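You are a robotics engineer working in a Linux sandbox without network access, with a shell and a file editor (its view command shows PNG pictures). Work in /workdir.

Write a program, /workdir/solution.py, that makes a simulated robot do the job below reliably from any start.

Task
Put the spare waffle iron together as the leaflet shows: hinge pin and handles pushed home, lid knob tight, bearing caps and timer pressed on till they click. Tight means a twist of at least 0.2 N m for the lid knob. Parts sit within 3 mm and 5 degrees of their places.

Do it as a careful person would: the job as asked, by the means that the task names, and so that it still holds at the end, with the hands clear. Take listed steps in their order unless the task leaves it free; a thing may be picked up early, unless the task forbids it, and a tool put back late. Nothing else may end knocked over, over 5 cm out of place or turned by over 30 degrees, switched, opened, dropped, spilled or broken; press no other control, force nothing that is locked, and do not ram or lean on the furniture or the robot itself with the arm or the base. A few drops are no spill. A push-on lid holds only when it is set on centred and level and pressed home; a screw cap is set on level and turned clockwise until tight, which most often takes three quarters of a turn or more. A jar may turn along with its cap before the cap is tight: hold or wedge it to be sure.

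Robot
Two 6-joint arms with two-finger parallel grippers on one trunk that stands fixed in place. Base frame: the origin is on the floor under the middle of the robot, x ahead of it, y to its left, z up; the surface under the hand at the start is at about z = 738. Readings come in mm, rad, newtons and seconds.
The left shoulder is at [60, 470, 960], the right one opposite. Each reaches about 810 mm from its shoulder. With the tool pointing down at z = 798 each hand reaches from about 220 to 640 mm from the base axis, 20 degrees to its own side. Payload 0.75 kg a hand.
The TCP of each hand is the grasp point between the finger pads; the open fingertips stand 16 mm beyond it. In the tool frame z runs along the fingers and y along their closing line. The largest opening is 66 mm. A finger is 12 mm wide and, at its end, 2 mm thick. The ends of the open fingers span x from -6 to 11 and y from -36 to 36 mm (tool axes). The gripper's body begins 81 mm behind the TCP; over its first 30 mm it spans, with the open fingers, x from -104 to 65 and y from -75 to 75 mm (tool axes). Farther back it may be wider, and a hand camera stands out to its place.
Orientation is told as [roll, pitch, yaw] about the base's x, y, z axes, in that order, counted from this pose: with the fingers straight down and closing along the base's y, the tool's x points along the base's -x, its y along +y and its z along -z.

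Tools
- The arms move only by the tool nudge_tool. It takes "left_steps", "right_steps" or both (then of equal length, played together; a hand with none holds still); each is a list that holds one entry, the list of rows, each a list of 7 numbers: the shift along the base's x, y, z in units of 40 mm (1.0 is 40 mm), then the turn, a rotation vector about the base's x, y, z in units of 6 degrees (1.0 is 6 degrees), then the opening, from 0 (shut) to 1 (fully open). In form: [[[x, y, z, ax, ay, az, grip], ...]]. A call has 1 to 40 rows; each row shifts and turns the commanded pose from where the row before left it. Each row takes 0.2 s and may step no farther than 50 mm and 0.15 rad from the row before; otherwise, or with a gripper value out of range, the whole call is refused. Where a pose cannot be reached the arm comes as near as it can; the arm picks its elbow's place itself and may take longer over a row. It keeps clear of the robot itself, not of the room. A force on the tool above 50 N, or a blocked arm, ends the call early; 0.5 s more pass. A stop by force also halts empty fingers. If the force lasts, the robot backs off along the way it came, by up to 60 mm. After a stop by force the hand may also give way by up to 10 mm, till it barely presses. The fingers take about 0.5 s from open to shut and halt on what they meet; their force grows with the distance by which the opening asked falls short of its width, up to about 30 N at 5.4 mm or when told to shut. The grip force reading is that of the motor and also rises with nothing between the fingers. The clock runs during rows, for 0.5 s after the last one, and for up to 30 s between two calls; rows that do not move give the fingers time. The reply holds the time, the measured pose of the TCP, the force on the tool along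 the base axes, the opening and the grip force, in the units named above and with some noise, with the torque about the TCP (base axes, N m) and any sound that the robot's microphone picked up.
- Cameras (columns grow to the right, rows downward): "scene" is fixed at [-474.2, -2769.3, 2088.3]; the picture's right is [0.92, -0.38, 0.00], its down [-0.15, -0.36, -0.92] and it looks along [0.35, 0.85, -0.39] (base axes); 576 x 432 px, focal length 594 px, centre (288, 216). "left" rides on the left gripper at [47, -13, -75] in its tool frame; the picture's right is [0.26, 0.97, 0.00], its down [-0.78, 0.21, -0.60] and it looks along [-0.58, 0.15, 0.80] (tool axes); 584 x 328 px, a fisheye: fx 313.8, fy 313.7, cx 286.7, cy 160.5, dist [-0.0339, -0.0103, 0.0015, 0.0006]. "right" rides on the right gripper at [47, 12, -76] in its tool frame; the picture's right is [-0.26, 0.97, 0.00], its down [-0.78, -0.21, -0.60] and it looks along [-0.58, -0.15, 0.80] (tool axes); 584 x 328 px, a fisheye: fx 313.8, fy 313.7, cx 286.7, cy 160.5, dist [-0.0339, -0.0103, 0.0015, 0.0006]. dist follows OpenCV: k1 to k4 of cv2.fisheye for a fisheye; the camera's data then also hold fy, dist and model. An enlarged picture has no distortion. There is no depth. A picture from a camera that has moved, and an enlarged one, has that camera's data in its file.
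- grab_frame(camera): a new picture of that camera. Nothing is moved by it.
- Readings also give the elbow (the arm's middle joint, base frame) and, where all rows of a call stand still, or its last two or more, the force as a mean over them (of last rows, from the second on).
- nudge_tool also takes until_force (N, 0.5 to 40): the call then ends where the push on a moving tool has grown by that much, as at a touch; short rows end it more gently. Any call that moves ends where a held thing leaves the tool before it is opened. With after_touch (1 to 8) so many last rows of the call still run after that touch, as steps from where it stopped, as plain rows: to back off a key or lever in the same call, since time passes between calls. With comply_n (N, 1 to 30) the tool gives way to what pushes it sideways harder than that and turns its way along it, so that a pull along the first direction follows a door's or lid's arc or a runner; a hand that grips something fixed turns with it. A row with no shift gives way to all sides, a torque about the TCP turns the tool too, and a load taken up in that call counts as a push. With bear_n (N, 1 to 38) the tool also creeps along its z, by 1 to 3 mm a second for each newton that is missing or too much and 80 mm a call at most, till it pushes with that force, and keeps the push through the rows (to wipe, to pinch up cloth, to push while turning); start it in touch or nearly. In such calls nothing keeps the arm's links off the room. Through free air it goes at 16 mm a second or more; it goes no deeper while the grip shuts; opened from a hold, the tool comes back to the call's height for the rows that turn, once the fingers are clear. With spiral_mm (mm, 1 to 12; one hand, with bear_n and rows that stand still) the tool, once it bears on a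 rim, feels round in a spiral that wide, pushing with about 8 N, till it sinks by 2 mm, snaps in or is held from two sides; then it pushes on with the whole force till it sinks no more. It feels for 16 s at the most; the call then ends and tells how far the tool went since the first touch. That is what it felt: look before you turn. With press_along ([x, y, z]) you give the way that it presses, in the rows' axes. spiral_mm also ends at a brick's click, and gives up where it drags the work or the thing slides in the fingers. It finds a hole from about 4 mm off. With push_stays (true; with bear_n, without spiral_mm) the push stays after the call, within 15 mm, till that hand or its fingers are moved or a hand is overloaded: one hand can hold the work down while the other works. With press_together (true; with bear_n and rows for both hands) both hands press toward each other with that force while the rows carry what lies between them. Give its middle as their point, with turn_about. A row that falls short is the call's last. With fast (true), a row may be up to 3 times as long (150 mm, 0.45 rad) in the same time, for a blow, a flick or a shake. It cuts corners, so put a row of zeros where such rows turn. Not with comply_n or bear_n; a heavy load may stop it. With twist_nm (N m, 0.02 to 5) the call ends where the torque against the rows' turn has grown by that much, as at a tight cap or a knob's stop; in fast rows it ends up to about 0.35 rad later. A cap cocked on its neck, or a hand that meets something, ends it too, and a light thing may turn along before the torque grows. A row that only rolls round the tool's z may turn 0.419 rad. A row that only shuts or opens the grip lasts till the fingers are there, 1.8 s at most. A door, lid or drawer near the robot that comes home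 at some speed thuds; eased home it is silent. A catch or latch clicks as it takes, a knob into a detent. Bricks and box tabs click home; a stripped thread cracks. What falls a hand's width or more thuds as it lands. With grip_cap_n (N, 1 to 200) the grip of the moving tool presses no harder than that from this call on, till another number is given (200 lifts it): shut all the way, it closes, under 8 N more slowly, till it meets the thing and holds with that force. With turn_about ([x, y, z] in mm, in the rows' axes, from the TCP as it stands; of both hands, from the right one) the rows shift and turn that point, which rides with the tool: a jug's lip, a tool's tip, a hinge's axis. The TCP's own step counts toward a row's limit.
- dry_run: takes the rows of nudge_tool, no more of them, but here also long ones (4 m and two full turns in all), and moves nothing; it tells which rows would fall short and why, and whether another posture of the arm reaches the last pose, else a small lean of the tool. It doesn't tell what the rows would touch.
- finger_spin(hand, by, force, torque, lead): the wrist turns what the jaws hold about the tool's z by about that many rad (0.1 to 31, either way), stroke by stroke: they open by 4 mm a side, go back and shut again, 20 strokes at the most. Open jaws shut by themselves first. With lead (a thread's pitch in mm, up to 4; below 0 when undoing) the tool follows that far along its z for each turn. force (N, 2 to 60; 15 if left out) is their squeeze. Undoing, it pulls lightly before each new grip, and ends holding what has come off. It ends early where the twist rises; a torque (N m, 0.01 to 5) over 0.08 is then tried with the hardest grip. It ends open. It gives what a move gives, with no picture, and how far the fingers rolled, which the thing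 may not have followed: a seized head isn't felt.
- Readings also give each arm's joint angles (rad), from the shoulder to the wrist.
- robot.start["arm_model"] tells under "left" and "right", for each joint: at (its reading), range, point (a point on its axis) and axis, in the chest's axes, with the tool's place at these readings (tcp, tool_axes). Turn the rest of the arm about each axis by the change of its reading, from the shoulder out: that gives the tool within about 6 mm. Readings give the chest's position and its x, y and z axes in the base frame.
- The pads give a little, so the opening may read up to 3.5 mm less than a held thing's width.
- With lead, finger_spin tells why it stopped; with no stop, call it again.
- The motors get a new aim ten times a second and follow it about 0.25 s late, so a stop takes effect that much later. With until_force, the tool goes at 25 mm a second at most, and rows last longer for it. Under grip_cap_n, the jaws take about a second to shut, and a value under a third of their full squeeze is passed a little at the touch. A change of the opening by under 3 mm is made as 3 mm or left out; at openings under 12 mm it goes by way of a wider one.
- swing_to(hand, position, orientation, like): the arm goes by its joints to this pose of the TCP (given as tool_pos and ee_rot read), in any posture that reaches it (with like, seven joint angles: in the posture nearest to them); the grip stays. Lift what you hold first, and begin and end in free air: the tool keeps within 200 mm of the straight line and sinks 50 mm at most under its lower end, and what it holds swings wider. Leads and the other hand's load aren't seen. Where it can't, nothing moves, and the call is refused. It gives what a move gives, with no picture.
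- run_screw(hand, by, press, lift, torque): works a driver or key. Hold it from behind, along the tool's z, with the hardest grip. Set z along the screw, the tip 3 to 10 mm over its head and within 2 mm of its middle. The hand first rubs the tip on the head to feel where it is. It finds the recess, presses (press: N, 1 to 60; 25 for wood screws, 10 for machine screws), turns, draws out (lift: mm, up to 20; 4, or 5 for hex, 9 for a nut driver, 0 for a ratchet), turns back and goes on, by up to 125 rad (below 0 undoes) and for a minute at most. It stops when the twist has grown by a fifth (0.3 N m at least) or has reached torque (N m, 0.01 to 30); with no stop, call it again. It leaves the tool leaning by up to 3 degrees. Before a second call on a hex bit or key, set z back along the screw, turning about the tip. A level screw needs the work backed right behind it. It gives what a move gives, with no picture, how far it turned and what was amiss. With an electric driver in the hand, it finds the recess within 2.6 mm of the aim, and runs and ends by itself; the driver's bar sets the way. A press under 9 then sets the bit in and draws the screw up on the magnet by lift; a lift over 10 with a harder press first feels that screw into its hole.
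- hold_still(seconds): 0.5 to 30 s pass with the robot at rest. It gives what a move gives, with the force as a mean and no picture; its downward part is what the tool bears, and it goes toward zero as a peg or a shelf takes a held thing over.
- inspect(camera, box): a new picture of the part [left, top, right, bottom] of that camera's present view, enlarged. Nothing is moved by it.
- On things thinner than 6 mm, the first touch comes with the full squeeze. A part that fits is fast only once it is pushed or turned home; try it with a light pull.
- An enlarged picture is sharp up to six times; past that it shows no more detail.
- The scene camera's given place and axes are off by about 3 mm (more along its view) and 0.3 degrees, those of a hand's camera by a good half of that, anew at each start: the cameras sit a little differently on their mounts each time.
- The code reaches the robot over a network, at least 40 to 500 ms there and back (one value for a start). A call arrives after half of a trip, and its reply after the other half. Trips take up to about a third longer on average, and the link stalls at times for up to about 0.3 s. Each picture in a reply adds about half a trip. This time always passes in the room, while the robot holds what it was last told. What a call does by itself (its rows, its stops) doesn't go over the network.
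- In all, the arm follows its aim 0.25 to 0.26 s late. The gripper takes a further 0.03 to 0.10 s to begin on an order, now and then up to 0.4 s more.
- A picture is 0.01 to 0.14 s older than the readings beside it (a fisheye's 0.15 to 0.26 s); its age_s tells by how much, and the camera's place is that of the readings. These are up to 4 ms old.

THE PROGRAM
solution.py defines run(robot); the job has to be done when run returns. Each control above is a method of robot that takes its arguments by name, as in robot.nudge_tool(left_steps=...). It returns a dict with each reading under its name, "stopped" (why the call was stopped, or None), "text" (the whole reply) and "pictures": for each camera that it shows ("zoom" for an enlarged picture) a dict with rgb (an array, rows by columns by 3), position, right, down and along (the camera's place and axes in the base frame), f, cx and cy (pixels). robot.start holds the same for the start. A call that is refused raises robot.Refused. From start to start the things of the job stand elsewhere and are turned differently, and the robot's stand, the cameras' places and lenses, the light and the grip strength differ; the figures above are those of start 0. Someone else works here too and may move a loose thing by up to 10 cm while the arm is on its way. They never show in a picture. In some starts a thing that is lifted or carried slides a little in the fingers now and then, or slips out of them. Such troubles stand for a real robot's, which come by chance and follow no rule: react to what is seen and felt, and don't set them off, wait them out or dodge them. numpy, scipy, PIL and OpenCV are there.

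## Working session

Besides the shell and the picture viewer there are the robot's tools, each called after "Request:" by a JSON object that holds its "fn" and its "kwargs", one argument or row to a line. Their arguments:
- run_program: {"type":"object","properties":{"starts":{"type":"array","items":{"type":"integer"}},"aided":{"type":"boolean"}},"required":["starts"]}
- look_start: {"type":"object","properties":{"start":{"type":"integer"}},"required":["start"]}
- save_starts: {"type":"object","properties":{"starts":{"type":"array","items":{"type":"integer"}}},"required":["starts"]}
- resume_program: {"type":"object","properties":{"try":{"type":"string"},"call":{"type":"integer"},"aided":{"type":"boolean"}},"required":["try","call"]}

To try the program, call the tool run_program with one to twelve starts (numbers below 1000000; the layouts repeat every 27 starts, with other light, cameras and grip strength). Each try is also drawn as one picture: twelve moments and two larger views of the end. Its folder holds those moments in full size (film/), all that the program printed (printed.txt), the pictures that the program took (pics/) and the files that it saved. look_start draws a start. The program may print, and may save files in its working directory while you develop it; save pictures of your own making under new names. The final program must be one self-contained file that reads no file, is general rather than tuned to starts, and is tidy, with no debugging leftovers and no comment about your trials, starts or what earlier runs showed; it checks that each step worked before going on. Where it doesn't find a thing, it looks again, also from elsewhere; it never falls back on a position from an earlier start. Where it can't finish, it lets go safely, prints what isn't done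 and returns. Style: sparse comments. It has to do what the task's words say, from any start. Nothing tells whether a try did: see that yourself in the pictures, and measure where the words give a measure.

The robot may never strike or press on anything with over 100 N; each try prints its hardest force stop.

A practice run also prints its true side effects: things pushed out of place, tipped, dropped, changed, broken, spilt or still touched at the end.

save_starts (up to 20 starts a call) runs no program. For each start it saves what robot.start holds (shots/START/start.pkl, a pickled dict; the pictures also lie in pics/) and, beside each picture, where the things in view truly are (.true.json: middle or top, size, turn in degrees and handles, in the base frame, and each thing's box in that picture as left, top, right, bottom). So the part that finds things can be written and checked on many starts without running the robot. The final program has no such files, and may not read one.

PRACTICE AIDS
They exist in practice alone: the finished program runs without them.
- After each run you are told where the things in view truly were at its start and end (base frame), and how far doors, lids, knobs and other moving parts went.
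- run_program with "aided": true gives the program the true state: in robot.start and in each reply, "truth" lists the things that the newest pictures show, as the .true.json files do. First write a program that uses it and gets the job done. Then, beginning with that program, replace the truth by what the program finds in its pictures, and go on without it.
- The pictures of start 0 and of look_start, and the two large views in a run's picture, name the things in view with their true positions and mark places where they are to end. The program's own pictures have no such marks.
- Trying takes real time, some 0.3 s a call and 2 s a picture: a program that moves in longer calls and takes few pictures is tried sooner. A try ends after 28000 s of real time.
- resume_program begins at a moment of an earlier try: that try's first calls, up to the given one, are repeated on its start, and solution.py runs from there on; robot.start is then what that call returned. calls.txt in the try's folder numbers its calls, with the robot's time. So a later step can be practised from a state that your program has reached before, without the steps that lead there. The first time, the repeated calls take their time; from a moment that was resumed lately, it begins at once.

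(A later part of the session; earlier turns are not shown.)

```bash
cd /workdir; cat src/j_table.py
```

```text
# ---------------------------------------------------------------- making room, and drawing the frame within reach

WORK_X, WORK_Y = 345, -130
CELL = 5.0


class Workplace(Hands):
    def of_kind(self, kind):
        return [p for p in self.parts if p.kind is kind]

    def plan_table(self):
        """The table reaches at least as far as the parts on it; the frame is to come to its near edge."""
        self.frame, self.housing, self.lid = (self.of_kind(kind)[0] for kind in (FRAME, HOUSING, LID))
        self.axes = flat(*self.frame.local[:2, 3], 0, yaw_of(self.frame.local))
        P = apply(inv(self.axes), np.vstack([apply(p.local, p.kind.coarse) for p in self.parts]))[:, :2]
        self.low, self.high = P.min(0), P.max(0)
        y = min(0, max(self.low[1] + 106, apply(inv(self.axes), (WORK_X, WORK_Y, 0))[1]))
        x = (WORK_Y - apply(self.axes, (0, y, 0))[1]) / self.axes[1, 0]
        self.stops = [vec(0, y), vec(x, y)]
        self.lanes = [(vec(-170, y - 105), vec(170, 105)), (vec(min(x, 0) - 170, y - 105), vec(max(x, 0) + 170, y + 105))]

    def footprint(self, kind, local):
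        return thinned(apply(inv(self.axes) @ local, kind.coarse)[:, :2], 8.0)

    def from_lanes(self, P):
        return np.min([np.linalg.norm(P - np.clip(P, low, high), axis=-1) for low, high in self.lanes]
                      + [np.full(P.shape[:-1], 999.0)], axis=0)

    def in_lane(self, part):
        return self.from_lanes(self.footprint(part.kind, part.local)).min() < 14

    def spots(self, part, rests, apart, ignore=(), also=()):
        """Free poses on the table for a part, each with the room that it has to spare."""
        origin = self.low - 320
        grid = np.moveaxis(np.indices(((self.high + 320 - origin) / CELL).astype(int)), 0, -1) * CELL + origin
        cells = lambda P: tuple(np.clip(np.round((P - origin) / CELL).astype(int), 0, np.array(grid.shape[:2]) - 1).T)
        empty = np.ones(grid.shape[:2], np.uint8)
        for P in [apply(p.pose(), p.kind.skin) for p in self.parts if p is not part and p not in ignore] + [
                self.leaflet, *also]:
            empty[cells(apply(inv(self.axes), P)[:, :2])] = 0
        room = np.minimum(cv2.distanceTransform(empty, cv2.DIST_L2, 5) * CELL - apart, self.from_lanes(grid) - 22)
        on_table = np.minimum(grid - self.low, self.high - grid).min(-1) - 12
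        middles = grid[::2, ::2][on_table[::2, ::2] > 0]
        found = []
        for rest in rests:
            P = apply(rest, part.kind.coarse)
            spare = np.full(len(middles), 99.0)
            for field, points in ((room, P), (on_table, P[P[:, 2] < 12])):
                for p in thinned(points[:, :2], 8.0 if part.kind in SMALL else 16.0):
                    spare = np.minimum(spare, field[cells(middles + p)])
            found += [(s, self.axes @ shifted(rest, (*m, 0))) for s, m in zip(spare, middles) if s > 0]
        return found

    def shift_to(self, part, arms, places, grips=None):
        """Brings a part to the best of some (cost, pose on the table)."""
        places = sorted(places, key=lambda p: p[0])
        places = places[:12] + places[12:400:12]
        plan = self.choose(arms, part, grips or every_grip(part.kind), [(c, self.table.pose() @ T) for c, T in places])
        if plan is None:
            raise Trouble(f"no way to move the {part.kind.name}")
        _, arm, grip, place = plan
        self.take(arm, part, grip)
        self.set_down(arm, inv(self.table.pose()) @ place)

    def park(self, part, also=()):
        """Lays a small part down upright where the right hand reaches it well."""
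        rests = [flat(0, 0, 0, a * DEG) for a in (range(0, 360, 30) if part.kind.turns else (0,))]
        places = []
        for spare, T in self.spots(part, rests, 30, also=also):
            out = (T[:3, 3] - shoulder("right"))[:2]
            far = np.linalg.norm(out)
            across = abs(unit(out) @ T[:2, 0 if part.kind is PIN else 1]) if part.kind.turns else 0
            cost = max(0, far - 490) / 100 * (1 + across) + max(0, 290 - far) / 40 + spare / 40
            places += [(cost, B) for B in ([T] if part.kind.turns else alike(part.kind, T)[::4])]
        self.shift_to(part, self.arms, places, every_grip(part.kind) + askew_grips(part.kind))

    def clear_spot(self, part, local):
        wanted = cKDTree(self.footprint(part.kind, local))
        for p in self.parts:
            if p.kind in SMALL and p.parent is self.table and wanted.query(self.footprint(p.kind, p.local))[0].min() < 28:
                self.park(p, [apply(local, part.kind.skin)])

    def stage_housing(self):
        """Lays the housing where both hands will reach it: its long stem at the frame's front left corner."""
        corner = self.axes @ flat(*self.stops[-1] + (-190, -105), 0)
        small = [p for p in self.parts if p.kind in SMALL]
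        places = [(np.linalg.norm(apply(T, (250, 0, 0)) - corner[:3, 3]) / 25 + abs(yaw_of(inv(corner) @ T) + 0.42) * 2, T)
                  for _, T in self.spots(self.housing, [flat(0, 0, 0, -a * DEG) for a in (10, 17, 24, 31)], 16, small)]
        if not places:
            raise Trouble("no room for the housing")
        best = min(places, key=lambda p: p[0])
        self.clear_spot(self.housing, best[1])
        self.shift_to(self.housing, [self.left], [best])

    def move_lid_aside(self):
        rest = flat(0, 0, 0, yaw_of(inv(self.axes) @ self.lid.local))
        small = [p for p in self.parts if p.kind in SMALL]
        places = [(np.linalg.norm(T[:3, 3] - self.lid.local[:3, 3]) / 100, T)
                  for _, T in self.spots(self.lid, [rest], 14, small)]
        if not places:
            raise Trouble("no room for the lid")
        best = min(places, key=lambda p: p[0])
        self.clear_spot(self.lid, best[1])
        self.shift_to(self.lid, [self.right], [best])

    def make_room(self):
        if self.in_lane(self.lid):
            self.move_lid_aside()
        self.stage_housing()
        while True:
            waiting = [p for p in self.parts if p.kind in SMALL and self.in_lane(p)]
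            if not waiting:
                break
            self.park(min(waiting, key=lambda p: p.local[1, 3]))

    def frame_offset(self, stop):
        return apply(self.axes, (*stop, 0)) - self.frame.local[:3, 3]

    def handiest(self, arm, part, grips, poses=()):
        """The best grip on a part that is to pass through the given poses."""
        room = Room(self, arm, partner=False)
        rate = lambda g: g.cost + max(self.stance(arm, T @ g.T) for T in (part.pose(), *poses))
        for grip in sorted(grips, key=rate):
            T = part.pose() @ grip.T
            if rate(grip) < np.inf and arm.joints(T @ pose(-55 * EZ)) is not None and room.clearance(
                    arm.joints(T), grip.opening) > 0.5:
                return grip
        raise Trouble(f"the {arm.hand} hand does not reach the {part.kind.name}")

    def drag_frame(self, arm, stop, press):
        frame, kept, start = self.frame, arm.bias.copy(), arm.pose()
        way = unit(self.frame_offset(stop))
        for _ in range(12):
            left = self.frame_offset(stop)
            if left @ way < 6:
                break
            was = arm.pose()[:3, 3]
            goal = pose((*(was + unit(left) * min(35, np.linalg.norm(left)))[:2], start[2, 3]), start[:3, :3])
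            path = self.line(arm, arm.pose(), goal, 4.0)
            if path is None:
                break
            push = 8 * way - press * EZ
            free = self.send({arm: arm.rows(path, np.linspace(arm.pushing, push, len(path))) + arm.still(2)})
            arm.pushing = push
            self.advanced(arm, lambda: goal, way, 8)
            if free:
                off = arm.q - path[-1]
                arm.bias += 0.5 * off
            frame.local = shifted(frame.local, (arm.pose()[:3, 3] - was) * (1, 1, 0))
            frame.loosen(lying(frame.local, 5, 2.5))
            if not free or not self.measure(self.picture(arm), frame):
                frame.loosen(lying(frame.local, 12, 4))
                break
        arm.bias = kept
        self.relax(arm)

    def pull_frame(self):
        """Hooks the fingertips behind the fence, and draws the frame to the table's near edge."""
        arm, frame, stop = self.right, self.frame, self.stops[0]
        grips = [Grip(vec(0, -84 - 7 * np.sin(a), 18 + 7 * np.cos(a) + 5.5 * np.sin(a)), k * EX, rx(a) @ -EZ, 34, 0)
                 for a in np.arange(0, 41, 5) * DEG for k in BOTH]
        grips = [g for g in grips if g.T[1, 0] < 0]
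        grip = self.handiest(arm, frame, grips, [shifted(frame.pose(), self.frame_offset(stop))])
        self.reach_for(arm, frame, grip)
        self.advance(arm, lambda: frame.pose() @ grip.T, -EZ, 6.0, 6.0)
        self.drag_frame(arm, stop, 12)
        self.glide(arm, shifted(arm.pose(), 15 * EZ), 5)
        self.draw_back(arm, grip.opening)
        self.sight(arm, frame)

    def hold_post(self, arm, poses=()):
        x = -150 * SIDE[arm.hand]
        grips = grips_at((x, 0, 72), EY, 56, lean=70, play=5) + grips_at((x, 0, 80), EX, 30, 0.3, 70)
        grip = self.handiest(arm, self.frame, grips, poses)
        self.reach_for(arm, self.frame, grip)
        self.set_grip(arm, 0)
        return grip

    def slide_frame(self):
        offset = self.frame_offset(self.stops[1])
        arm = self.left if offset[1] > 0 else self.right
        grip = self.hold_post(arm, [shifted(self.frame.pose(), offset)])
        self.drag_frame(arm, self.stops[1], 0)
        self.draw_back(arm, grip.opening)
        self.sight(arm, self.frame)

    def bring_frame(self):
        for _ in range(3):
            if self.frame_offset(self.stops[0]) @ self.axes[:3, 1] < -15:
                self.pull_frame()
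        for _ in range(3):
            if abs(self.frame_offset(self.stops[1]) @ self.axes[:3, 0]) > 15:
                self.slide_frame()
        self.lanes = []
```

```bash
cd /workdir; cat src/k_job.py; cat src/dev_log.py
```

```text
# ---------------------------------------------------------------- putting it together

class Seat:
    """Where a part belongs on its base, which way and how deep it goes in, and the push that this may take."""

    def __init__(self, base, local, depth, push, way=-EZ, mouth=(0, 0, 0), short=0.0):
        self.base, self.local, self.depth, self.push, self.short = base, local, depth, push, short
        self.local_way, self.mouth = way, vec(*mouth)

    def way(self):
        return self.base.pose()[:3, :3] @ self.local_way

    def pose(self, out=0.0):
        return shifted(self.base.pose() @ self.local, -out * self.way())

    def spot(self):
        return apply(self.pose(self.depth), self.mouth)


class Job(Workplace):
    def plan(self, part, seat, arms, grips):
        places = [(0, T) for T in alike(part.kind, seat.pose(seat.short))]
        return self.choose(arms, part, grips, places, -(seat.depth + 25) * seat.way())

    def relay(self, part, seat, arms, grips):
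        """Lays a part down where a hand can take it straight to its seat."""
        yaw, was = yaw_of(inv(self.axes) @ seat.pose()), part.local
        rests = [flat(0, 0, 0, yaw + a * DEG) for a in ((0, -25, 25, -50, 50) if part.kind.turns else (0,))]
        rate = lambda T: abs(np.linalg.norm((T[:3, 3] - shoulder(arms[0].hand))[:2]) - 450) / 100 + np.linalg.norm(
            T[:3, 3] - was[:3, 3]) / 400
        places = sorted(((rate(T) - min(spare, 20) / 40, T) for spare, T in self.spots(part, rests, 25)),
                        key=lambda p: p[0])
        good = []
        for cost, T in places[:600:15]:
            part.local = T
            plan = self.plan(part, seat, arms, grips)
            part.local = was
            if plan is not None:
                good += [(cost + plan[0], B) for B in alike(part.kind, T)[::1 if part.kind.turns else 4]]
        self.shift_to(part, self.arms, good, every_grip(part.kind) + askew_grips(part.kind))

    def fetch(self, part, seat, arms, grips=None):
        grips = grips or every_grip(part.kind)
        plan = self.plan(part, seat, arms, grips)
        if plan is None or plan[0] > 2.5:
            self.relay(part, seat, arms, grips)
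            plan = self.plan(part, seat, arms, grips)
        if plan is None:
            raise Trouble(f"no way to bring the {part.kind.name} to its seat")
        _, arm, grip, place = plan
        seat.local = inv(seat.base.pose()) @ shifted(place, seat.short * seat.way())
        self.take(arm, part, grip)
        return arm

    def watch(self, arm, spot):
        """Brings the free hand to where its camera shows the spot at which the other one works."""
        eye = self.other(arm)
        around_spot = spot + 14 * np.vstack([np.eye(3), -np.eye(3)])
        screens = [(hand_shape(arm.width), inv(arm.pose()))] + [
            (p.shape, inv(p.pose())) for p in self.parts if p is not arm.held]
        for distances in ((230, 290), (360, 440), (540,)):
            rated = []
            for far in distances:
                for k, T in enumerate(self.viewpoints(eye, spot, far, (32, 22, 45))[:40:2]):
                    at = (T @ eye.eye.local)[:3, 3]
                    hidden = np.any([s.hides(apply(B, around_spot + 12 * unit(at - spot)), apply(B, at))
                                     for s, B in screens], axis=0)
                    rated.append((hidden.mean() + 0.02 * k + far / 600, T))
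            if self.go_to_any(eye, [T for _, T in sorted(rated, key=lambda r: r[0])]):
                return True
        return False

    def study(self, arm, seat, eyes, sway=0.5):
        """Measures the held part against its base."""
        part = arm.held
        if arm.width < arm.hold.width - 6:
            raise Trouble(f"the {part.kind.name} slipped out")
        self.doubt_hold(arm, sway * arm.hold.sway)
        for eye in eyes:
            if eye is arm and part.kind not in SMALL:
                view = self.picture(eye)
            else:
                view = self.picture(eye, (seat.spot() + part.centre()) / 2, 2.2 * part.shape.size + 80)
            for p in [part] + [p for p in self.parts if p.fitted][::-1]:
                self.measure(view, p)

    def line_up(self, arm, seat):
        at = lambda out: seat.pose(seat.depth + out) @ inv(arm.held.local)
        self.make_way(arm, at(28))
        eyes = [arm, self.other(arm)] if self.watch(arm, seat.spot()) else [arm]
        self.study(arm, seat, eyes, 1.0)
        self.glide(arm, at(9), 5)
        self.settle(arm, lambda: at(7), 1.0, 3)
        self.study(arm, seat, eyes)
        self.glide(arm, at(4), 3)
        return eyes

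    def insert(self, arm, seat, eyes):
        part = arm.held
        goal = lambda: seat.pose(seat.short) @ inv(part.local)
        arm.touching = seat.base
        left = self.advance(arm, goal, seat.way(), seat.push, seat.push, step=3.0)
        self.study(arm, seat, eyes, 2.0)
        return left

    def push_braced(self, arm, seat):
        """Pushes the held part in sideways while the other hand holds the frame against it."""
        part, brace, way = arm.held, self.other(arm), seat.way()
        grip = self.hold_post(brace)
        self.frame.loosen(lying(self.frame.local, 1.5, 0.7))
        self.study(arm, seat, [arm])
        goal = lambda: seat.pose() @ inv(part.local)
        self.settle(arm, lambda: shifted(goal(), -(seat.depth + 3) * way))
        arm.touching = seat.base
        anchor, home, clicks = brace.q.copy(), brace.pose()[:3, 3], self.clicks
        drift = lambda: (brace.pose()[:3, 3] - home) * (1, 1, 0)
        left = lambda: (goal()[:3, 3] + drift() - arm.pose()[:3, 3]) @ way
        force, extra = 0.0, np.zeros(3)
        for _ in range(45):
            before = left()
            lead = 2.0 if force > 3 or before > seat.depth - 4 else 5.0
            path = self.line(arm, arm.pose(), shifted(goal(), (lead - before) * way + drift()), 2.0)
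            path += [path[-1]] * 2
            wanted = {arm: force * way, brace: -force * way - 10 * EZ + extra}
            free = self.send({a: a.rows(p, np.linspace(a.pushing, wanted[a], len(p) + 1)[1:]) + a.still(1)
                              for a, p in ((arm, path), (brace, [anchor] * len(path)))})
            for a in self.arms:
                a.pushing = wanted[a]
            self.advanced(arm, goal, way, force)
            self.advanced(brace, lambda: pose(home, brace.pose(anchor)[:3, :3]), way, -force)
            if not free or self.clicks > clicks or force >= seat.push:
                break
            if np.linalg.norm(drift()) > 4:
                extra -= 1.0 * unit(drift())
            if before - left() < 0.35 * lead:
                force = min(seat.push, force + 1.5 + 0.15 * force)
        self.relax(arm, brace)
        self.frame.local = shifted(self.frame.local, drift())
        self.frame.loosen(lying(self.frame.local, 3, 1.5))
        self.draw_back(brace, grip.opening)
        self.measure_all(self.picture(brace), self.frame)
        self.study(arm, seat, [arm], 2)
        self.report(part, seat)

    def install(self, part, seat, arms, grips=None):
        arm = self.fetch(part, seat, arms, grips)
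        eyes = self.line_up(arm, seat)
        if seat.local_way[2]:
            self.insert(arm, seat, eyes)
        else:
            self.push_braced(arm, seat)
            self.watch(arm, seat.pose()[:3, 3])
        self.let_go(arm, seat.base, inv(seat.base.pose()) @ part.pose(), spread(5, 2, 2, 2, 2, 2))
        part.fitted = True
        for eye in eyes:
            self.measure_all(self.picture(eye, part.centre(), 2.2 * part.shape.size + 80), part, 200)
        self.report(part, seat)

    def report(self, part, seat):
        pass

    def nearest_loose(self, kind, point):
        return min((p for p in self.of_kind(kind) if not p.fitted), key=lambda p: np.linalg.norm(p.centre() - point))

    def fit_pan(self):
        self.install(self.of_kind(PAN)[0], Seat(self.frame, flat(0, 0, 18), 5, 2), [self.right])

    def fit_block(self, x):
        seat = Seat(self.frame, flat(x, 0, 92), 12, 8)
        self.install(self.nearest_loose(BLOCK, seat.spot()), seat, self.arms[::-1])

    def carry_together(self, goal, step):
        """Moves the housing, which both hands hold, straight to a pose."""
        part, right = self.housing, self.right
        now = part.pose()
        far, turned = gap(now, goal)
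        n = int(max(far, 300 * turned) / step) + 1
        paths = {arm: [arm.joints(blend(now, goal, (k + 1) / n) @ inv(now) @ arm.pose(), 0.0) for k in range(n)]
                 for arm in self.arms}
        if any(q is None for path in paths.values() for q in path):
            raise Trouble("the hands do not reach with the housing")
        pivot, tang = (apply(inv(now) @ arm.pose(), PAD) for arm in self.arms)
        free = self.send({arm: arm.rows(path) + arm.still(2) for arm, path in paths.items()})
        for arm in self.arms:
            if free and arm.touching is None:
                arm.learn()
        turn = np.cross(unit(tang - pivot), unit(apply(inv(part.pose()) @ right.pose(), PAD) - pivot))
        part.local = part.local @ pose(pivot) @ pose(R=rot(turn)) @ pose(-pivot)
        return free

    def study_housing(self, seat, much=1.0):
        part = self.housing
        if any(arm.width < arm.hold.width - 6 for arm in self.arms):
            raise Trouble("the housing slipped out")
        part.loosen(seen_from(pose((-116, 0, 40)), spread(0.8, 0.5, 0.8, 1.0, 0.3, 0.3) * much ** 2))
        for arm in self.arms:
            self.measure_all(self.picture(arm), part, 330)

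    def fit_housing(self):
        part, seat = self.housing, Seat(self.frame, flat(0, 0, 106), 12, 3)
        over = lambda: seat.pose(52)
        poses = [shifted(part.pose(), 156 * EZ), over(), seat.pose()]
        for arm, grips, share in ((self.left, grips_at((-116, 0, 40), EY, 52, play=7), 0.65),
                                  (self.right, grips_at((232, 0, 22), EY, 14.6, play=10), 0.35)):
            arm.hold = self.handiest(arm, part, grips, poses)
            self.reach_for(arm, part, arm.hold)
        for arm in self.arms:
            arm.grip = 0.0
        self.send({arm: arm.still(5) for arm in self.arms})
        part.put(self.left, inv(self.left.pose()) @ part.pose(), spread(1, 1, 0.5, 1, 0.3, 0.5))
        for arm, share in zip(self.arms, (0.65, 0.35)):
            arm.held, arm.borne, arm.borne_at, arm.touching = part, share * HOUSING.weight, PAD, None
        self.carry_together(shifted(part.pose(), 25 * EZ), 5)
        self.study_housing(seat, 2)
        self.carry_together(poses[0], 10)
        self.carry_together(over(), 12)
        for out in (24, 17, 15):
            self.study_housing(seat)
            self.report(part, seat)
            self.carry_together(seat.pose(out), 4)
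        for arm in self.arms:
            arm.touching = self.frame
        for out in (12, 9, 6, 3, 0, -2):
            self.report(part, seat)
            self.carry_together(seat.pose(out), 2)
        self.study_housing(seat)
        self.report(part, seat)
        for arm in self.arms:
            arm.borne, arm.held = 0.0, None
            self.relax(arm)
            arm.grip = arm.hold.opening / 66
        self.send({arm: arm.still(4) for arm in self.arms})
        part.put(self.frame, seat.local, spread(2, 2, 2, 2, 1, 1))
        part.fitted = True
        for arm in self.arms:
            self.draw_back(arm, arm.hold.opening)
        for arm in self.arms:
            self.measure_all(self.picture(arm), part, 330)
        self.report(part, seat)

    def fit_cap(self, x):
        seat = Seat(self.frame, flat(x, 0, 104), 28, 30)
        self.install(self.nearest_loose(CAP, seat.spot()), seat, self.arms[::-1])

    def fit_handle(self, base, z):
        seat = Seat(base, flat(217, 0, z), 70, 33, -EX, (-37, 0, 10))
        grips = [g for g in every_grip(HANDLE) if g.T[0, 0] > 0]
        self.install(self.nearest_loose(HANDLE, seat.spot()), seat, [self.right], grips)

    def fit_eared(self):
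        self.install(self.of_kind(EARED)[0], Seat(self.housing, flat(0, 0, 4), 22, 1, short=5), self.arms)

    def fit_bossed(self):
        self.install(self.of_kind(BOSSED)[0], Seat(self.housing, flat(0, 0, 23.7), 6, 2), self.arms)

    def fit_lid(self):
        self.install(self.lid, Seat(self.housing, flat(0, 0, 26), 22, 3, mouth=(-116, 0, 5)), [self.right])

    def fit_pin(self):
        seat = Seat(self.housing, flat(-116, -11, 30), 60, 25, EY, (0, 45, 10))
        grips = [g for g in every_grip(PIN) if g.T[1, 0] < 0]
        self.install(self.of_kind(PIN)[0], seat, [self.right], grips)

    def fit_knob(self):
        grips = [g for g in every_grip(KNOB) if g.T[2, 2] < -0.999]
        self.install(self.of_kind(KNOB)[0], Seat(self.lid, flat(0, 0, 45), 10, 3), [self.right], grips)

    def fit_timer(self):
        self.install(self.of_kind(TIMER)[0], Seat(self.lid, flat(57.75, 0, 36), 10, 30), [self.right])

    def steps(self):
        return [(self.fit_pan,), (self.fit_block, -150), (self.fit_block, 150), (self.fit_housing,),
                (self.fit_cap, -150), (self.fit_cap, 150), (self.fit_handle, self.housing, 11), (self.fit_eared,),
                (self.fit_bossed,), (self.fit_lid,), (self.fit_pin,), (self.fit_knob,), (self.fit_timer,),
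                (self.fit_handle, self.lid, 12)]

    def assemble(self):
        self.frame.fitted = True
        for step, *how in self.steps():
            step(*how)


import pickle, time, copy
np.set_printoptions(suppress=True, precision=2, linewidth=200)
OUT = open("out.txt", "w")
def say(*a):
    print(*a, file=OUT, flush=True)
NAMES = {'waffle iron frame': (FRAME, 0), 'drip pan': (PAN, 0), 'bearing block': (BLOCK, 0), 'iron housing': (HOUSING, -41), 'eared waffle grid': (EARED, 0),
         'bossed waffle grid': (BOSSED, 0), 'iron lid': (LID, -62.5), 'hinge pin': (PIN, 0), 'iron handle': (HANDLE, 0), 'bearing cap': (CAP, 0), 'lid knob': (KNOB, 0), 'clip-on timer': (TIMER, 0)}
def true_parts(reply):
    return [(NAMES[t['name']][0], flat(*t['centre'][:2], t['foot_top_z'][0], t['yaw'] * DEG) @ flat(NAMES[t['name']][1], 0, 0), t) for t in reply.get('truth', []) if t['name'] in NAMES]
def show(T):
    return '(%.1f %.1f %.1f | %.1f %.1f %.1f)' % (*T[:3, 3], *Rotation.from_matrix(T[:3, :3]).as_euler('xyz', degrees=True))
class Spy:
    def __init__(self, robot):
        self.robot, self.start, self.Refused, self.n, self.truth, self.pic = robot, robot.start, robot.Refused, 0, true_parts(robot.start), None
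    def __getattr__(self, name):
        def call(**kw):
            r = getattr(self.robot, name)(**kw); self.n += 1
            if r.get('truth'): self.truth = true_parts(r)
            if r.get('pictures'): self.pic = list(r['pictures'].values())[0]
            extra = {k: v for k, v in r.items() if not k.startswith(("left_", "right_", "chest", "stopped in")) and k not in ("text", "pictures", "truth", "time", "head pan, tilt") and v is not None and 'times;' not in k and 'joints allow' not in k and k not in ('taken', 'stops so far')}
            if extra: say('   !! call', self.n, name, str(extra)[:420])
            return r
        return call
class Logged:
    views = None
    def picture(self, arm, *a, **k):
        view = super().picture(arm, *a, **k)
        self.flush(); self.cur = (self.robot.n, view, [])
        if self.views is not None:
            self.views.append(dict(n=self.robot.n, hand=arm.hand, pic=self.robot.pic, reply={k: v for k, v in self.reply.items() if k not in ('pictures', 'truth')}, eye=arm.eye.pose(), truth=[(k.name, T) for k, T, t in self.robot.truth]))
        return view
    def flush(self):
        if getattr(self, 'cur', None):
            n, view, marks = self.cur
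            im = (255 * (view.rgb / 255.) ** 0.75).astype(np.uint8); im[~view.free] = im[~view.free] // 2 + np.uint8([0, 0, 60])
            for uv, good in marks:
                for u in uv: cv2.circle(im, tuple(np.round(u * 8).astype(int)), 4, (0, 255, 0) if good else (255, 0, 255), -1, cv2.LINE_AA, 3)
            cv2.putText(im, '%d %s' % (n, view.arm.hand), (3, 14), 0, 0.5, (255, 255, 0))
            cv2.imwrite('v%04d.jpg' % n, im[..., ::-1], [cv2.IMWRITE_JPEG_QUALITY, 90]); self.cur = None
    def record(self, view, part, fit, good):
        if getattr(self, 'cur', None) and self.cur[1] is view: self.cur[2].append((fit.trace().uv, good))
        name = part.kind.name if hasattr(part, 'kind') else 'fingers'
        err = ''
        ts = [T for k, T, t in self.robot.truth if hasattr(part, 'kind') and k is part.kind]
        if ts:
            P = part.pose(); T = min(ts, key=lambda T: np.linalg.norm(T[:3, 3] - P[:3, 3]))
            err = 'err %s %.1f' % (P[:3, 3] - T[:3, 3], wrap(yaw_of(P) - yaw_of(T), 2 * np.pi / part.kind.turns if part.kind.turns else 1e-9) / DEG)
        say('    v%d %s %-13s %s m%.2f n%3d s%4.1f d%s %s' % (self.robot.n, view.arm.hand[0], name, 'ok ' if good else 'BAD', fit.match, fit.shown, fit.strain, show(inv(fit.C0) @ fit.C), err))
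    def advanced(self, arm, goal, way, force):
        say('      adv c%d %s F%.1f left %.1f off %s w%.1f f%s dq%s' % (self.robot.n, arm.hand[0], force, (goal()[:3, 3] - arm.pose()[:3, 3]) @ way, show(pose(arm.pose()[:3, 3] - goal()[:3, 3], arm.pose()[:3, :3] @ goal()[:3, :3].T)), arm.width, arm.force.round(), ((arm.aim + arm.sag(arm.q) - arm.q) / DEG).round(1)))
    def take(self, arm, part, grip):
        T = part.pose() @ grip.T
        say('== take', part.kind.name, arm.hand, 'c%d r %.0f tilt %.0f slant %.0f' % (self.robot.n, np.linalg.norm((T[:3, 3] - shoulder(arm.hand))[:2]), np.arccos(-T[2, 2] * .99999) / DEG, grip.slant / DEG))
        super().take(arm, part, grip)
        say('   held w%.1f' % arm.width, show(inv(pose(PAD)) @ part.local @ grip.shut @ pose(PAD)))
    moves = None
    def send(self, plans, **how):
        r = super().send(plans, **how)
        if self.moves is not None:
            for arm in plans:
                self.moves.append(dict(n=self.robot.n, hand=arm.hand, q=arm.q.copy(), aim=arm.aim.copy(), side=arm.side.copy(), load=arm.load(arm.q), free=arm.touching is None and r, bias=arm.bias.copy(), force=arm.force, moment=np.array(self.reply[arm.hand + '_moment']), sag=arm.sag(arm.q), pushing=arm.pushing))
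        return r

def save_state(w, name):
    robot, w.robot, cur, w.cur, views, w.views = w.robot, None, getattr(w, 'cur', None), None, w.views, None
    kinds = {id(k): n for n, k in globals().items() if isinstance(k, Kind)}; shapes = {id(k.shape): n for n, k in globals().items() if isinstance(k, Kind)}
    class P(pickle.Pickler):
        def persistent_id(self, o):
            if id(o) in kinds: return ('k', kinds[id(o)])
            if id(o) in shapes: return ('s', shapes[id(o)])
            if isinstance(o, type) and globals().get(o.__name__) is o: return ('c', o.__name__)
    with open('state_%s_%d.pkl' % (name, robot.n), 'wb') as f: P(f).dump({k: v for k, v in w.__dict__.items() if k not in ('moves', 'reply')})
    say('## saved', name, robot.n)
    w.robot, w.cur, w.views = robot, cur, views
def load_state(cls, robot, blob, n):
    import io, base64, zlib
    class U(pickle.Unpickler):
        def persistent_load(self, p):
            return globals()[p[1]].shape if p[0] == 's' else globals()[p[1]]
    w = cls.__new__(cls); w.__dict__.update(U(io.BytesIO(zlib.decompress(base64.b64decode(blob)))).load()); w.robot = Spy(robot); w.robot.n = n
    return w
def truth_init(w):
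    zt = w.robot.truth[0][1][2, 3]
    for k, T, t in w.robot.truth:
        w.parts.append(Part(w.belief, k, w.table, shifted(T, (0, 0, -zt)), spread(3, 3, 0.15, 0.05, 0.05, 1)))
    w.leaflet = apply(w.of_kind(FRAME)[0].pose(), crust(corners(pm(260), (135, 345), (0, 275)), 12.0))
    for arm in w.arms: w.rest(arm)
    for arm in w.arms: w.calibrate_mount(arm)
    for arm, spots in ((w.right, ((600, -170), (380, -150), (690, -640), (390, -560))), (w.left, ((600, -100), (380, -80), (400, 230), (680, 380)))):
        for spot in spots:
            w.go_to_any(arm, w.viewpoints(arm, vec(*spot, 740), 450, (70, 60, 50), (290, 150)))
            w.measure_all(w.picture(arm), within=620)
        w.rest(arm)
def finish(w):
    w.flush(); pickle.dump(w.moves, open('moves.pkl', 'wb'))
    if w.views is not None: pickle.dump(w.views, open('views.pkl', 'wb'))
def _report(self, part, seat):
    tr = ''
    ts = [t for k, T, t in self.robot.truth if k is part.kind]
    if ts:
        t = min(ts, key=lambda t: np.linalg.norm(np.array(t['centre']) - part.centre()))
        tr = 'truth %s z%s yaw %s' % (t['centre'], t['foot_top_z'], t['yaw'])
    say('   REPORT c%d' % self.robot.n, part.kind.name, 'vs seat', show(inv(seat.pose()) @ part.pose()), tr)
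Logged.report = _report
def run_steps(w, first, last):
    w.frame.fitted = True
    for k, (step, *how) in enumerate(w.steps()):
        if first <= k <= last:
            say('#### step', k, step.__name__, 'c%d t%.0f cpu%.0f' % (w.robot.n, w.reply['time'], time.process_time()))
            step(*how); save_state(w, 's%d' % (k + 1))
def patch(w):
    w.clicks = getattr(w, "clicks", 0)
    for arm in w.arms:
        if not hasattr(arm, 'borne'): arm.borne, arm.borne_at = 0.0, np.zeros(3)
```

```bash
cd /workdir; cat res.py mk.sh lg.sh vv.py kin.py src/dev_kin.py exp12.py; cat tmp/e.py; ls runs/018_start24 | head -80 | tr '\n' ' '
```

```text
"""res.py RUN STATE 'code' -> builds solution.py that resumes there"""
import sys,glob,base64,zlib,subprocess,re
f=glob.glob(f'runs/{sys.argv[1]}/state_{sys.argv[2]}_*.pkl')[0]; n=int(f[:-4].split('_')[-1])
code=sys.argv[3]
if code.endswith('.py'): code=open(code).read()
blob=base64.b64encode(zlib.compress(open(f,'rb').read())).decode()
body='\n'.join('        '+l for l in code.split('\n'))
open('tmp/exp.py','w').write(f'''
class Dev(Logged, Job): pass
BLOB = "{blob}"
def run(robot):
    import traceback
    w = load_state(Dev, robot, BLOB, {n}); w.views = []; w.moves = []; w.reply = robot.start
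    patch(w)
    try:
{body}
    except Exception:
        traceback.print_exc(file=OUT)
    finish(w)
''')
subprocess.run('./mk.sh src/dev_log.py tmp/exp.py',shell=True); print('resume',sys.argv[1],'call',n)
#!/bin/bash
# usage: mk.sh extra files...
cat src/[a-z]_*.py "$@" > solution.py && python -m py_compile solution.py && wc -l solution.py
#!/bin/bash
# lg.sh RUN [regex of kinds to show views for]
awk -v pat="${2:-XXX}" '/^    v[0-9]/ { if ($0 ~ pat || $0 ~ /BAD/) print; next } {print}' runs/$1/out.txt | cut -c1-${3:-175}
import sys,glob,cv2,numpy as np
d=sys.argv[1]; fs=sorted(glob.glob(f'runs/{d}/v*.jpg')); cols=int(sys.argv[2]); k=float(sys.argv[3])
if len(sys.argv)>4:
    sel=[]
    for a in sys.argv[4:]:
        lo,hi=(a.split('-')+[a])[:2]; sel+=[f for f in fs if int(lo)<=int(f[-8:-4])<=int(hi)]
    fs=sel
ims=[cv2.imread(f) for f in fs]; ims=[cv2.resize(i,None,fx=k,fy=k,interpolation=cv2.INTER_AREA if k<1 else cv2.INTER_CUBIC) for i in ims]
rows=[]
for i in range(0,len(ims),cols):
    r=ims[i:i+cols]; h=max(x.shape[0] for x in r); w=max(x.shape[1] for x in ims)
    M=np.zeros((h,w*cols,3),np.uint8)
    for j,x in enumerate(r): M[:x.shape[0],j*w:j*w+x.shape[1]]=x
    rows.append(M)
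cv2.imwrite('tmp/a.png',np.vstack(rows)); print(len(ims))
import pickle,os,sys,glob,traceback
sys.path.insert(0,'/workdir')
from topview import truth_of
TR={s:truth_of(s) for s in range(27)}
src=''.join(open(f).read() for f in sorted(glob.glob('/workdir/src/[a-z]_*.py'))+['/workdir/src/dev_log.py','/workdir/src/dev_kin.py'])
os.makedirs('/workdir/runs/tmp',exist_ok=True); os.chdir('/workdir/runs/tmp'); open('all.py','w').write(src)
exec(compile(src,'all.py','exec'))
Arm.learn=lambda self:None
Top=globals().get('Job',Workplace)
class Dev(Kin,Top): pass
class Fake:
    class Refused(Exception): pass
def draw(w,k=0.33):
    im=np.full((int(760*k),int(1560*k),3),255,np.uint8)
    px=lambda P:((np.c_[680-P[:,1],920-P[:,0]])*k).astype(int)
    for sy in (470,-470): cv2.circle(im,tuple(px(np.array([[60,sy]]))[0].tolist()),int(560*k),(180,220,180),1)
    cv2.polylines(im,[px(apply(w.axes,[(*p,0) for p in rectangle((w.low[0],w.high[0]),(w.low[1],w.high[1]))]))],True,(200,200,200))
    COL={BLOCK:(255,100,0),CAP:(0,0,0),HANDLE:(0,0,255),PIN:(255,0,255),KNOB:(60,60,60),TIMER:(0,160,160)}
    for p in w.parts:
        for u,v in px(apply(p.pose(),p.kind.skin)):
            if 0<=v<im.shape[0] and 0<=u<im.shape[1]: im[v,u]=COL.get(p.kind,(150,150,150))
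    return im
ims=[]
for s in eval(sys.argv[1]):
    f=Fake(); f.start=pickle.load(open(f'/workdir/shots/{s}/start.pkl','rb')); w=Dev(f); t0=time.process_time()
    T=true_parts(dict(truth=TR[s])); zt=T[0][1][2,3]; w.table.local[2,3]=zt
    for k,P,t in T: w.parts.append(Part(w.belief,k,w.table,shifted(P,(0,0,-zt)),spread(3,3,.15,.05,.05,1)))
    w.leaflet=apply(w.of_kind(FRAME)[0].pose(),crust(corners(pm(260),(135,345),(0,275)),12.0))
    say('START',s); res='ok'; im=None
    try:
        for arm in w.arms: w.rest(arm)
        w.plan_table(); w.make_room(); w.bring_frame(); im=draw(w)
        if len(sys.argv)>2: w.assemble()
    except Trouble as e: res=str(e); say('TROUBLE',e); traceback.print_exc(file=OUT)
    print(s,len(T),res,'calls',w.calls,'pics',w.pics,'cpu %.0f'%(time.process_time()-t0),w.frame.pose()[:2,3],flush=True)
    im=draw(w) if im is None else im; cv2.putText(im,'%d %s'%(s,res),(5,15),0,0.5,(0,0,0)); ims.append(im)
while len(ims)%4: ims.append(ims[0]*0)
cv2.imwrite('/workdir/tmp/a.png',np.vstack([np.hstack(ims[i:i+4]) for i in range(0,len(ims),4)]))

class Kin:
    """kinematic stand-in: arms go exactly where planned, pictures always agree"""
    def send(self, plans, **how):
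        for arm in plans:
            arm.q = arm.last.copy()
            arm.width = 66 * arm.grip if arm.grip > 0 or getattr(arm, 'meets', None) is None else arm.meets
        self.calls += 1
        return True
    calls = pics = 0
    def get_in_step(self, arm): pass
    def picture(self, arm, *a):
        self.pics += 1
        return type('V', (), dict(arm=arm))
    def measure(self, view, part, least=0): return True
    def calibrate_mount(self, arm): pass
    def study_housing(self, *a): pass
    def grasp(self, arm, part, grip):
        arm.meets = grip.width
        super().grasp(arm, part, grip)
    def take(self, arm, part, grip):
        T = part.pose() @ grip.T
        say('  take', part.kind.name, arm.hand, 'r %.0f tilt %.0f slant %.0f' % (np.linalg.norm((T[:3, 3] - shoulder(arm.hand))[:2]), np.arccos(-T[2, 2] * .99999) / DEG, grip.slant / DEG))
        super().take(arm, part, grip)
    def let_go(self, arm, base, local, cov):
        T = arm.pose()
        say('     put', 'r %.0f tilt %.0f effort %.1f' % (np.linalg.norm((T[:3, 3] - shoulder(arm.hand))[:2]), np.arccos(-T[2, 2] * .99999) / DEG, self.effort(arm, arm.q, arm.held.kind.weight)))
        super().let_go(arm, base, local, cov)
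for _name in ('learn',): pass

class Dev(Logged, Workplace): pass
def run(robot):
    import traceback
    w = Dev(Spy(robot)); w.views = []; w.moves = []
    try:
        truth_init(w)
        w.plan_table(); w.make_room(); save_state(w, 'room'); w.bring_frame(); save_state(w, 'frame')
    except Exception:
        traceback.print_exc(file=OUT)
    finish(w)
arm, brace = w.right, w.left
seat = Seat(w.housing, flat(220, 0, 11), 67, 33, -EX, (-37, 0, 10)); way = seat.way()
part = [p for p in w.of_kind(HANDLE) if p.fitted][0]
def truth(tag):
    w.picture(arm)
    t = {k.name: np.array(t['centre']) for k, _, t in w.robot.truth if k in (HANDLE, HOUSING, FRAME) and t['centre'][2] > 790}
    say('      truth', tag, t, np.linalg.norm((t['handle'] - t['housing'])[:2]) + 41)
T = inv(part.pose()) @ shifted(arm.pose(), 8 * way)
def poke(most):
    arm.touching = part
    w.advance(arm, lambda: seat.pose(-3) @ T, way, most, most, step=3.0)
    truth('poked'); w.relax(arm)
def pull():
    part.local = seat.local; part.loosen(spread(3, 1, 1, 1, 1, 1))
    w.glide(arm, shifted(arm.pose(), -20 * way), 5); arm.touching = None
    w.set_grip(arm, 66)
    g = [g for g in every_grip(HANDLE) if g.T[0, 0] > 0.99 and g.T[2, 2] < 0][0]
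    w.make_way(arm, part.pose() @ g.T @ pose(-50 * EZ))
    w.frame.loosen(lying(w.frame.local, 3, 1)); w.measure_all(w.picture(arm), w.housing, 300)
    arm.grip = 40 / 66
    w.glide(arm, part.pose() @ g.T, 4); w.settle(arm, lambda: part.pose() @ g.T)
    arm.touching = part; w.set_grip(arm, 0)
    goal = shifted(arm.pose(), -12 * way)
    w.advance(arm, lambda: goal, -way, 1.0, 0, step=3.0)
    truth('pulled'); w.relax(arm); w.draw_back(arm, 40)
    part.loosen(spread(8, 1, 1, 1, 1, 1)); w.frame.loosen(lying(w.frame.local, 5, 1)); w.measure_all(w.picture(arm), w.housing, 300); w.report(part, seat)
w.send({brace: brace.rows([brace.q] * 2, [-5 * EZ, -10 * EZ])}); brace.pushing = -10 * EZ
poke(4)
pull()
w.set_grip(arm, 0)
w.travel(arm, shifted(part.pose() @ T, -15 * way)); w.settle(arm, lambda: shifted(part.pose() @ T, -6 * way))
poke(0)
w.relax(brace); w.draw_back(brace, 66)
w.frame.loosen(lying(w.frame.local, 2, 1)); w.measure_all(w.picture(brace), w.frame)
w.set_grip(brace, 0)
R = [g for g in grips_at((0, 0, 0), EY, 0) if abs(g.T[0, 2] - np.sin(40 * DEG)) < 0.01 and g.T[0, 0] < 0][0].T[:3, :3]
B = w.housing.pose() @ pose(vec(-172, 0, 17) - R @ TIP, R)
w.travel(brace, shifted(B, 15 * way)); w.settle(brace, lambda: shifted(B, 5 * way)); brace.touching = part
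w.advance(brace, lambda: B, -way, -2, 0, step=2.0)
save_state(w, 'both')
for F in (8, 15, 22, 30, 38):
    w.send({a: a.still(12) for a in w.arms}, bear_n=F, press_together=True)
    say(F, w.reply['text'][:900]); say('   ', show(arm.pose()), show(brace.pose()), arm.force, brace.force)
    truth('together %d' % F)
calls.txt film.png moves.pkl out.txt printed.txt solution.py state_s5_458.pkl state_s6_502.pkl state_s7_542.pkl v0418.jpg v0425.jpg v0428.jpg v0429.jpg v0432.jpg v0433.jpg v0451.jpg v0452.jpg v0457.jpg v0458.jpg v0460.jpg v0469.jpg v0472.jpg v0473.jpg v0476.jpg v0477.jpg v0495.jpg v0496.jpg v0501.jpg v0502.jpg v0504.jpg v0512.jpg v0515.jpg v0516.jpg v0521.jpg v0522.jpg v0535.jpg v0536.jpg v0541.jpg v0542.jpg views.pkl 
```

View /workdir/start0/pics/000_scene.png

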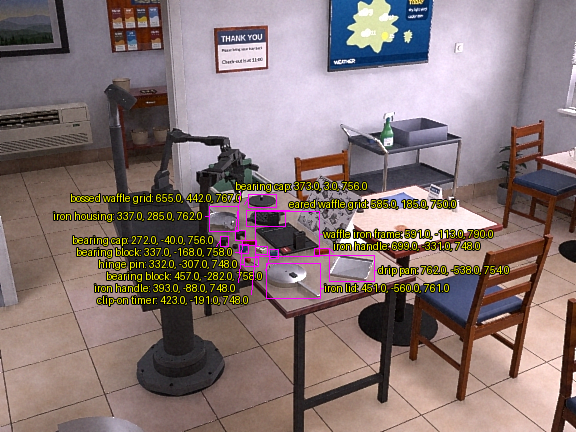

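```bash
cd /workdir; ls pics | head; ls tmp | tr '\n' ' '; ls runs | head -8; ls runs/001* runs/002* | head -60 | tr '\n' ' '; ./lg.sh 018_start24 "handle" | tail -45
```

```text
a.png b.png bundle.pkl c0.py cams12.pkl cams3.pkl cams7.pkl e.py exp.py f2.py fit0.pkl fit1.pkl fit10.pkl fit100.pkl fit101.pkl fit11.pkl fit12.pkl fit13.pkl fit14.pkl fit15.pkl fit16.pkl fit17.pkl fit18.pkl fit19.pkl fit2.pkl fit20.pkl fit21.pkl fit22.pkl fit23.pkl fit24.pkl fit25.pkl fit26.pkl fit3.pkl fit36.pkl fit39.pkl fit4.pkl fit42.pkl fit43.pkl fit45.pkl fit46.pkl fit47.pkl fit48.pkl fit5.pkl fit50.pkl fit52.pkl fit53.pkl fit55.pkl fit56.pkl fit57.pkl fit58.pkl fit59.pkl fit6.pkl fit60.pkl fit61.pkl fit62.pkl fit63.pkl fit65.pkl fit66.pkl fit67.pkl fit68.pkl fit69.pkl fit7.pkl fit70.pkl fit71.pkl fit72.pkl fit73.pkl fit75.pkl fit76.pkl fit77.pkl fit78.pkl fit79.pkl fit8.pkl fit80.pkl fit81.pkl fit82.pkl fit83.pkl fit85.pkl fit86.pkl fit87.pkl fit88.pkl fit89.pkl fit9.pkl fit90.pkl fit91.pkl fit92.pkl fit93.pkl fit95.pkl fit98.pkl fit99.pkl out.txt t.py te.py v.py 003_start0
004_start0
005_start1
006_start7
007_start1
007_start11
007_start3
007_start4
      adv c484 r F2.0 left 14.2 off (-0.8 -1.0 14.2 | -0.4 -0.3 0.1) w47.8 f[3. 2. 5.] dq[ 0.4  0.7  0.7  0.1 -0.3  0.1]
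      adv c485 r F2.0 left 9.2 off (-0.7 -1.0 9.2 | -0.6 0.1 0.2) w47.8 f[-5. -2.  2.] dq[ 0.4  0.4  0.5  0.1 -0.7  0.1]
      adv c486 r F2.0 left 4.7 off (-0.8 -1.2 4.7 | -0.4 -0.3 0.2) w47.8 f[3. 2. 5.] dq[ 0.4  0.7  0.7  0.1 -0.2  0.1]
      adv c487 r F2.0 left 1.3 off (-0.8 -1.1 1.3 | -0.5 -0.0 0.2) w47.8 f[-8. -3.  5.] dq[ 0.5  0.6  0.5  0.1 -0.8  0.1]
      adv c488 r F2.0 left 1.1 off (-0.3 -0.8 1.1 | -0.5 -0.1 0.1) w47.8 f[-5. -3. 10.] dq[ 0.4  0.8  0.8  0.2 -1.2 -0.1]
      adv c489 r F4.7 left 1.1 off (-0.1 -0.7 1.1 | -0.3 -0.3 0.1) w47.8 f[-4. -2. 14.] dq[ 0.4  1.1  1.2 -0.2 -0.9  0. ]
      adv c490 r F8.3 left 1.1 off (0.0 -0.7 1.1 | -0.3 -0.3 0.3) w47.8 f[-1. -1. 18.] dq[ 0.5  1.4  1.2 -0.6 -0.9  0.2]
      adv c491 r F13.3 left 1.0 off (0.0 -0.7 1.0 | -0.5 -0.5 0.5) w47.8 f[ 1.  0. 21.] dq[ 0.3  1.9  1.4 -0.8 -0.8  0.1]
      adv c492 r F19.9 left 0.7 off (-0.0 -0.6 0.7 | -1.2 -0.8 1.0) w47.8 f[-1.  1. 27.] dq[-0.   2.5  1.9 -0.6 -0.7 -0.1]
   !! call 493 nudge_tool {'heard': 'snap'}
      adv c493 r F28.9 left -0.3 off (-0.3 -0.7 -0.2 | -1.7 -0.9 0.9) w47.8 f[ 2.  3. 34.] dq[-0.3  3.2  2.5 -0.9 -0.4 -0.8]
      adv c494 r F34.0 left -0.5 off (-0.3 -0.7 -0.5 | -2.1 -1.1 1.0) w47.8 f[ 4.  5. 39.] dq[-0.5  3.7  2.8 -0.9 -0.2 -1.2]
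   REPORT c502 bearing cap vs seat (0.4 -0.3 0.6 | -0.1 0.6 0.9) truth [419.0, -273.0, 871.0] z[853.0, 889.0] yaw -83.0
## saved s6 502
#### step 6 fit_handle c502 t919 cpu8
== take handle right c502 r 537 tilt 0 slant 0
    v504 r handle        ok  m0.88 n181 s 5.7 d(0.1 0.1 -0.0 | 0.0 -0.1 -0.1) err [ 0.33 -0.48 -2.32] -0.0
      adv c509 r F0.0 left -0.2 off (0.2 -0.6 -0.2 | -0.1 0.3 0.0) w40.0 f[-2. -1.  4.] dq[-0.   0.5  1.2  0.7 -0.8 -0.3]
    v512 r handle        ok  m0.81 n189 s 3.4 d(1.0 0.5 0.6 | 1.4 -1.3 -0.2) err [ 1.   -0.62 -1.09] -0.1
   held w22.8 (-0.5 -0.2 -1.0 | 1.3 1.3 0.2)
    v515 r handle        ok  m0.81 n183 s 0.9 d(0.2 -0.1 0.8 | 0.1 -0.3 0.0) err [ 0.68 -1.22  0.27] -0.1
    v516 l handle        ok  m0.78 n186 s 9.4 d(0.5 -1.3 -0.8 | -0.3 1.1 -0.1) err [ 0.96 -1.64  0.32] -0.1
    v521 r handle        ok  m0.80 n183 s 0.7 d(0.2 0.1 0.1 | 0.1 -0.5 -0.1) err [ 0.12 -1.35  0.04] 0.0
    v522 l handle        ok  m0.76 n158 s 6.9 d(-0.1 -0.0 -0.6 | -0.3 1.0 0.1) err [ 0.04 -0.93  0.06] 0.1
      adv c524 r F0.0 left 71.4 off (8.3 -70.9 0.2 | 0.0 -0.3 0.1) w22.8 f[ 8.  1. -3.] dq[ 0.4 -1.1  0.9  0.1 -0.8  0.5]
      adv c525 r F0.0 left 68.3 off (7.1 -67.9 0.3 | -0.1 -0.1 0.0) w22.8 f[1. 0. 0.] dq[ 0.4 -0.4  0.7  0.2 -0.7  0.3]
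      adv c526 r F0.0 left 67.7 off (7.8 -67.3 -0.4 | -0.1 -0.1 0.0) w22.8 f[-10.  -3.   3.] dq[ 0.8  0.4  0.5  0.2 -0.6  0.8]
      adv c527 r F2.0 left 67.2 off (7.6 -66.8 -0.5 | 0.3 0.0 -0.3) w22.8 f[ 1. -6.  3.] dq[ 1.6 -0.1  0.7  1.2 -0.7  0.7]
      adv c528 r F4.7 left 54.3 off (5.5 -54.0 -0.4 | 1.3 0.2 -0.3) w22.8 f[ 6. -3. -2.] dq[ 1.3 -0.8  0.9  1.4 -0.7  0. ]
      adv c529 r F4.7 left 46.0 off (4.2 -45.8 -0.4 | 1.7 0.2 -1.0) w22.8 f[-3. -6. -2.] dq[ 2.2 -0.2  0.2  1.  -0.6  0.4]
      adv c530 r F4.7 left 37.2 off (3.4 -37.1 -0.1 | 2.0 0.4 -1.3) w22.8 f[-10.  -9.   2.] dq[ 2.3  0.4  0.4  0.6 -0.8  0.4]
      adv c531 r F4.7 left 31.9 off (3.3 -31.7 0.0 | 1.7 0.4 -1.7) w22.8 f[ -7. -11.   4.] dq[ 2.7  0.4  0.4  0.9 -0.8  0.3]
      adv c532 r F4.7 left 21.9 off (2.3 -21.8 0.6 | 2.1 0.2 -1.5) w22.8 f[-7. -7.  2.] dq[ 2.2  0.5  0.3  0.5 -0.6  0.1]
      adv c533 r F4.7 left 12.7 off (0.8 -12.7 0.6 | 1.9 0.2 -1.3) w22.8 f[-8. -9.  4.] dq[ 2.2  0.6  0.2  0.8 -0.6  0.2]
      adv c534 r F4.7 left -5.5 off (-2.2 5.3 1.1 | 2.3 0.1 -1.0) w22.8 f[-7. -5.  2.] dq[ 1.   0.6  0.2  0.4 -0.3 -0.4]
    v535 r handle        ok  m0.77 n172 s 1.9 d(0.9 0.0 0.2 | 0.5 -3.7 0.1) err [ 0.14 -0.8   0.72] -0.9
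    v535 r frame         BAD m0.17 n134 s 1.8 d(0.4 -0.0 -0.0 | 0.0 -0.0 0.0) err [  0.88 -25.15  -1.96] -0.1
    v536 l handle        ok  m0.84 n126 s10.3 d(-1.3 -0.0 -1.7 | -0.7 0.9 -0.1) err [-0.15  0.31 -0.18] -1.0
    v536 l bearing cap   BAD m0.31 n162 s 6.3 d(0.4 -0.1 0.2 | 0.2 -0.2 0.1) err [  1.25 -25.19  -1.43] -0.5
    v536 l frame         BAD m0.08 n 37 s 0.2 d(0.0 0.1 0.0 | -0.0 -0.0 0.0) err [  0.88 -25.17  -1.96] -0.1
    v541 r handle        ok  m0.80 n185 s12.9 d(-6.0 -0.8 1.9 | 1.5 -3.1 -1.0) err [ 0.67 -0.53  0.23] 0.0
    v541 r bearing cap   BAD m0.32 n163 s 6.6 d(-0.1 -0.9 0.1 | -0.1 -0.1 -0.2) err [  1.25 -25.19  -1.45] -0.5
    v542 l handle        ok  m0.82 n197 s 8.6 d(-1.6 0.2 -1.9 | -1.0 1.8 -0.3) err [ 0.74  0.83 -1.75] -0.1
   REPORT c542 handle vs seat (-7.0 -0.6 -0.0 | 0.6 -1.7 -1.1) truth [425.0, -332.0, 875.0] z[865.0, 885.0] yaw -85.0
## saved s7 542ls: cannot access 'runs/001*': No such file or directory
ls: cannot access 'runs/002*': No such file or directory
```

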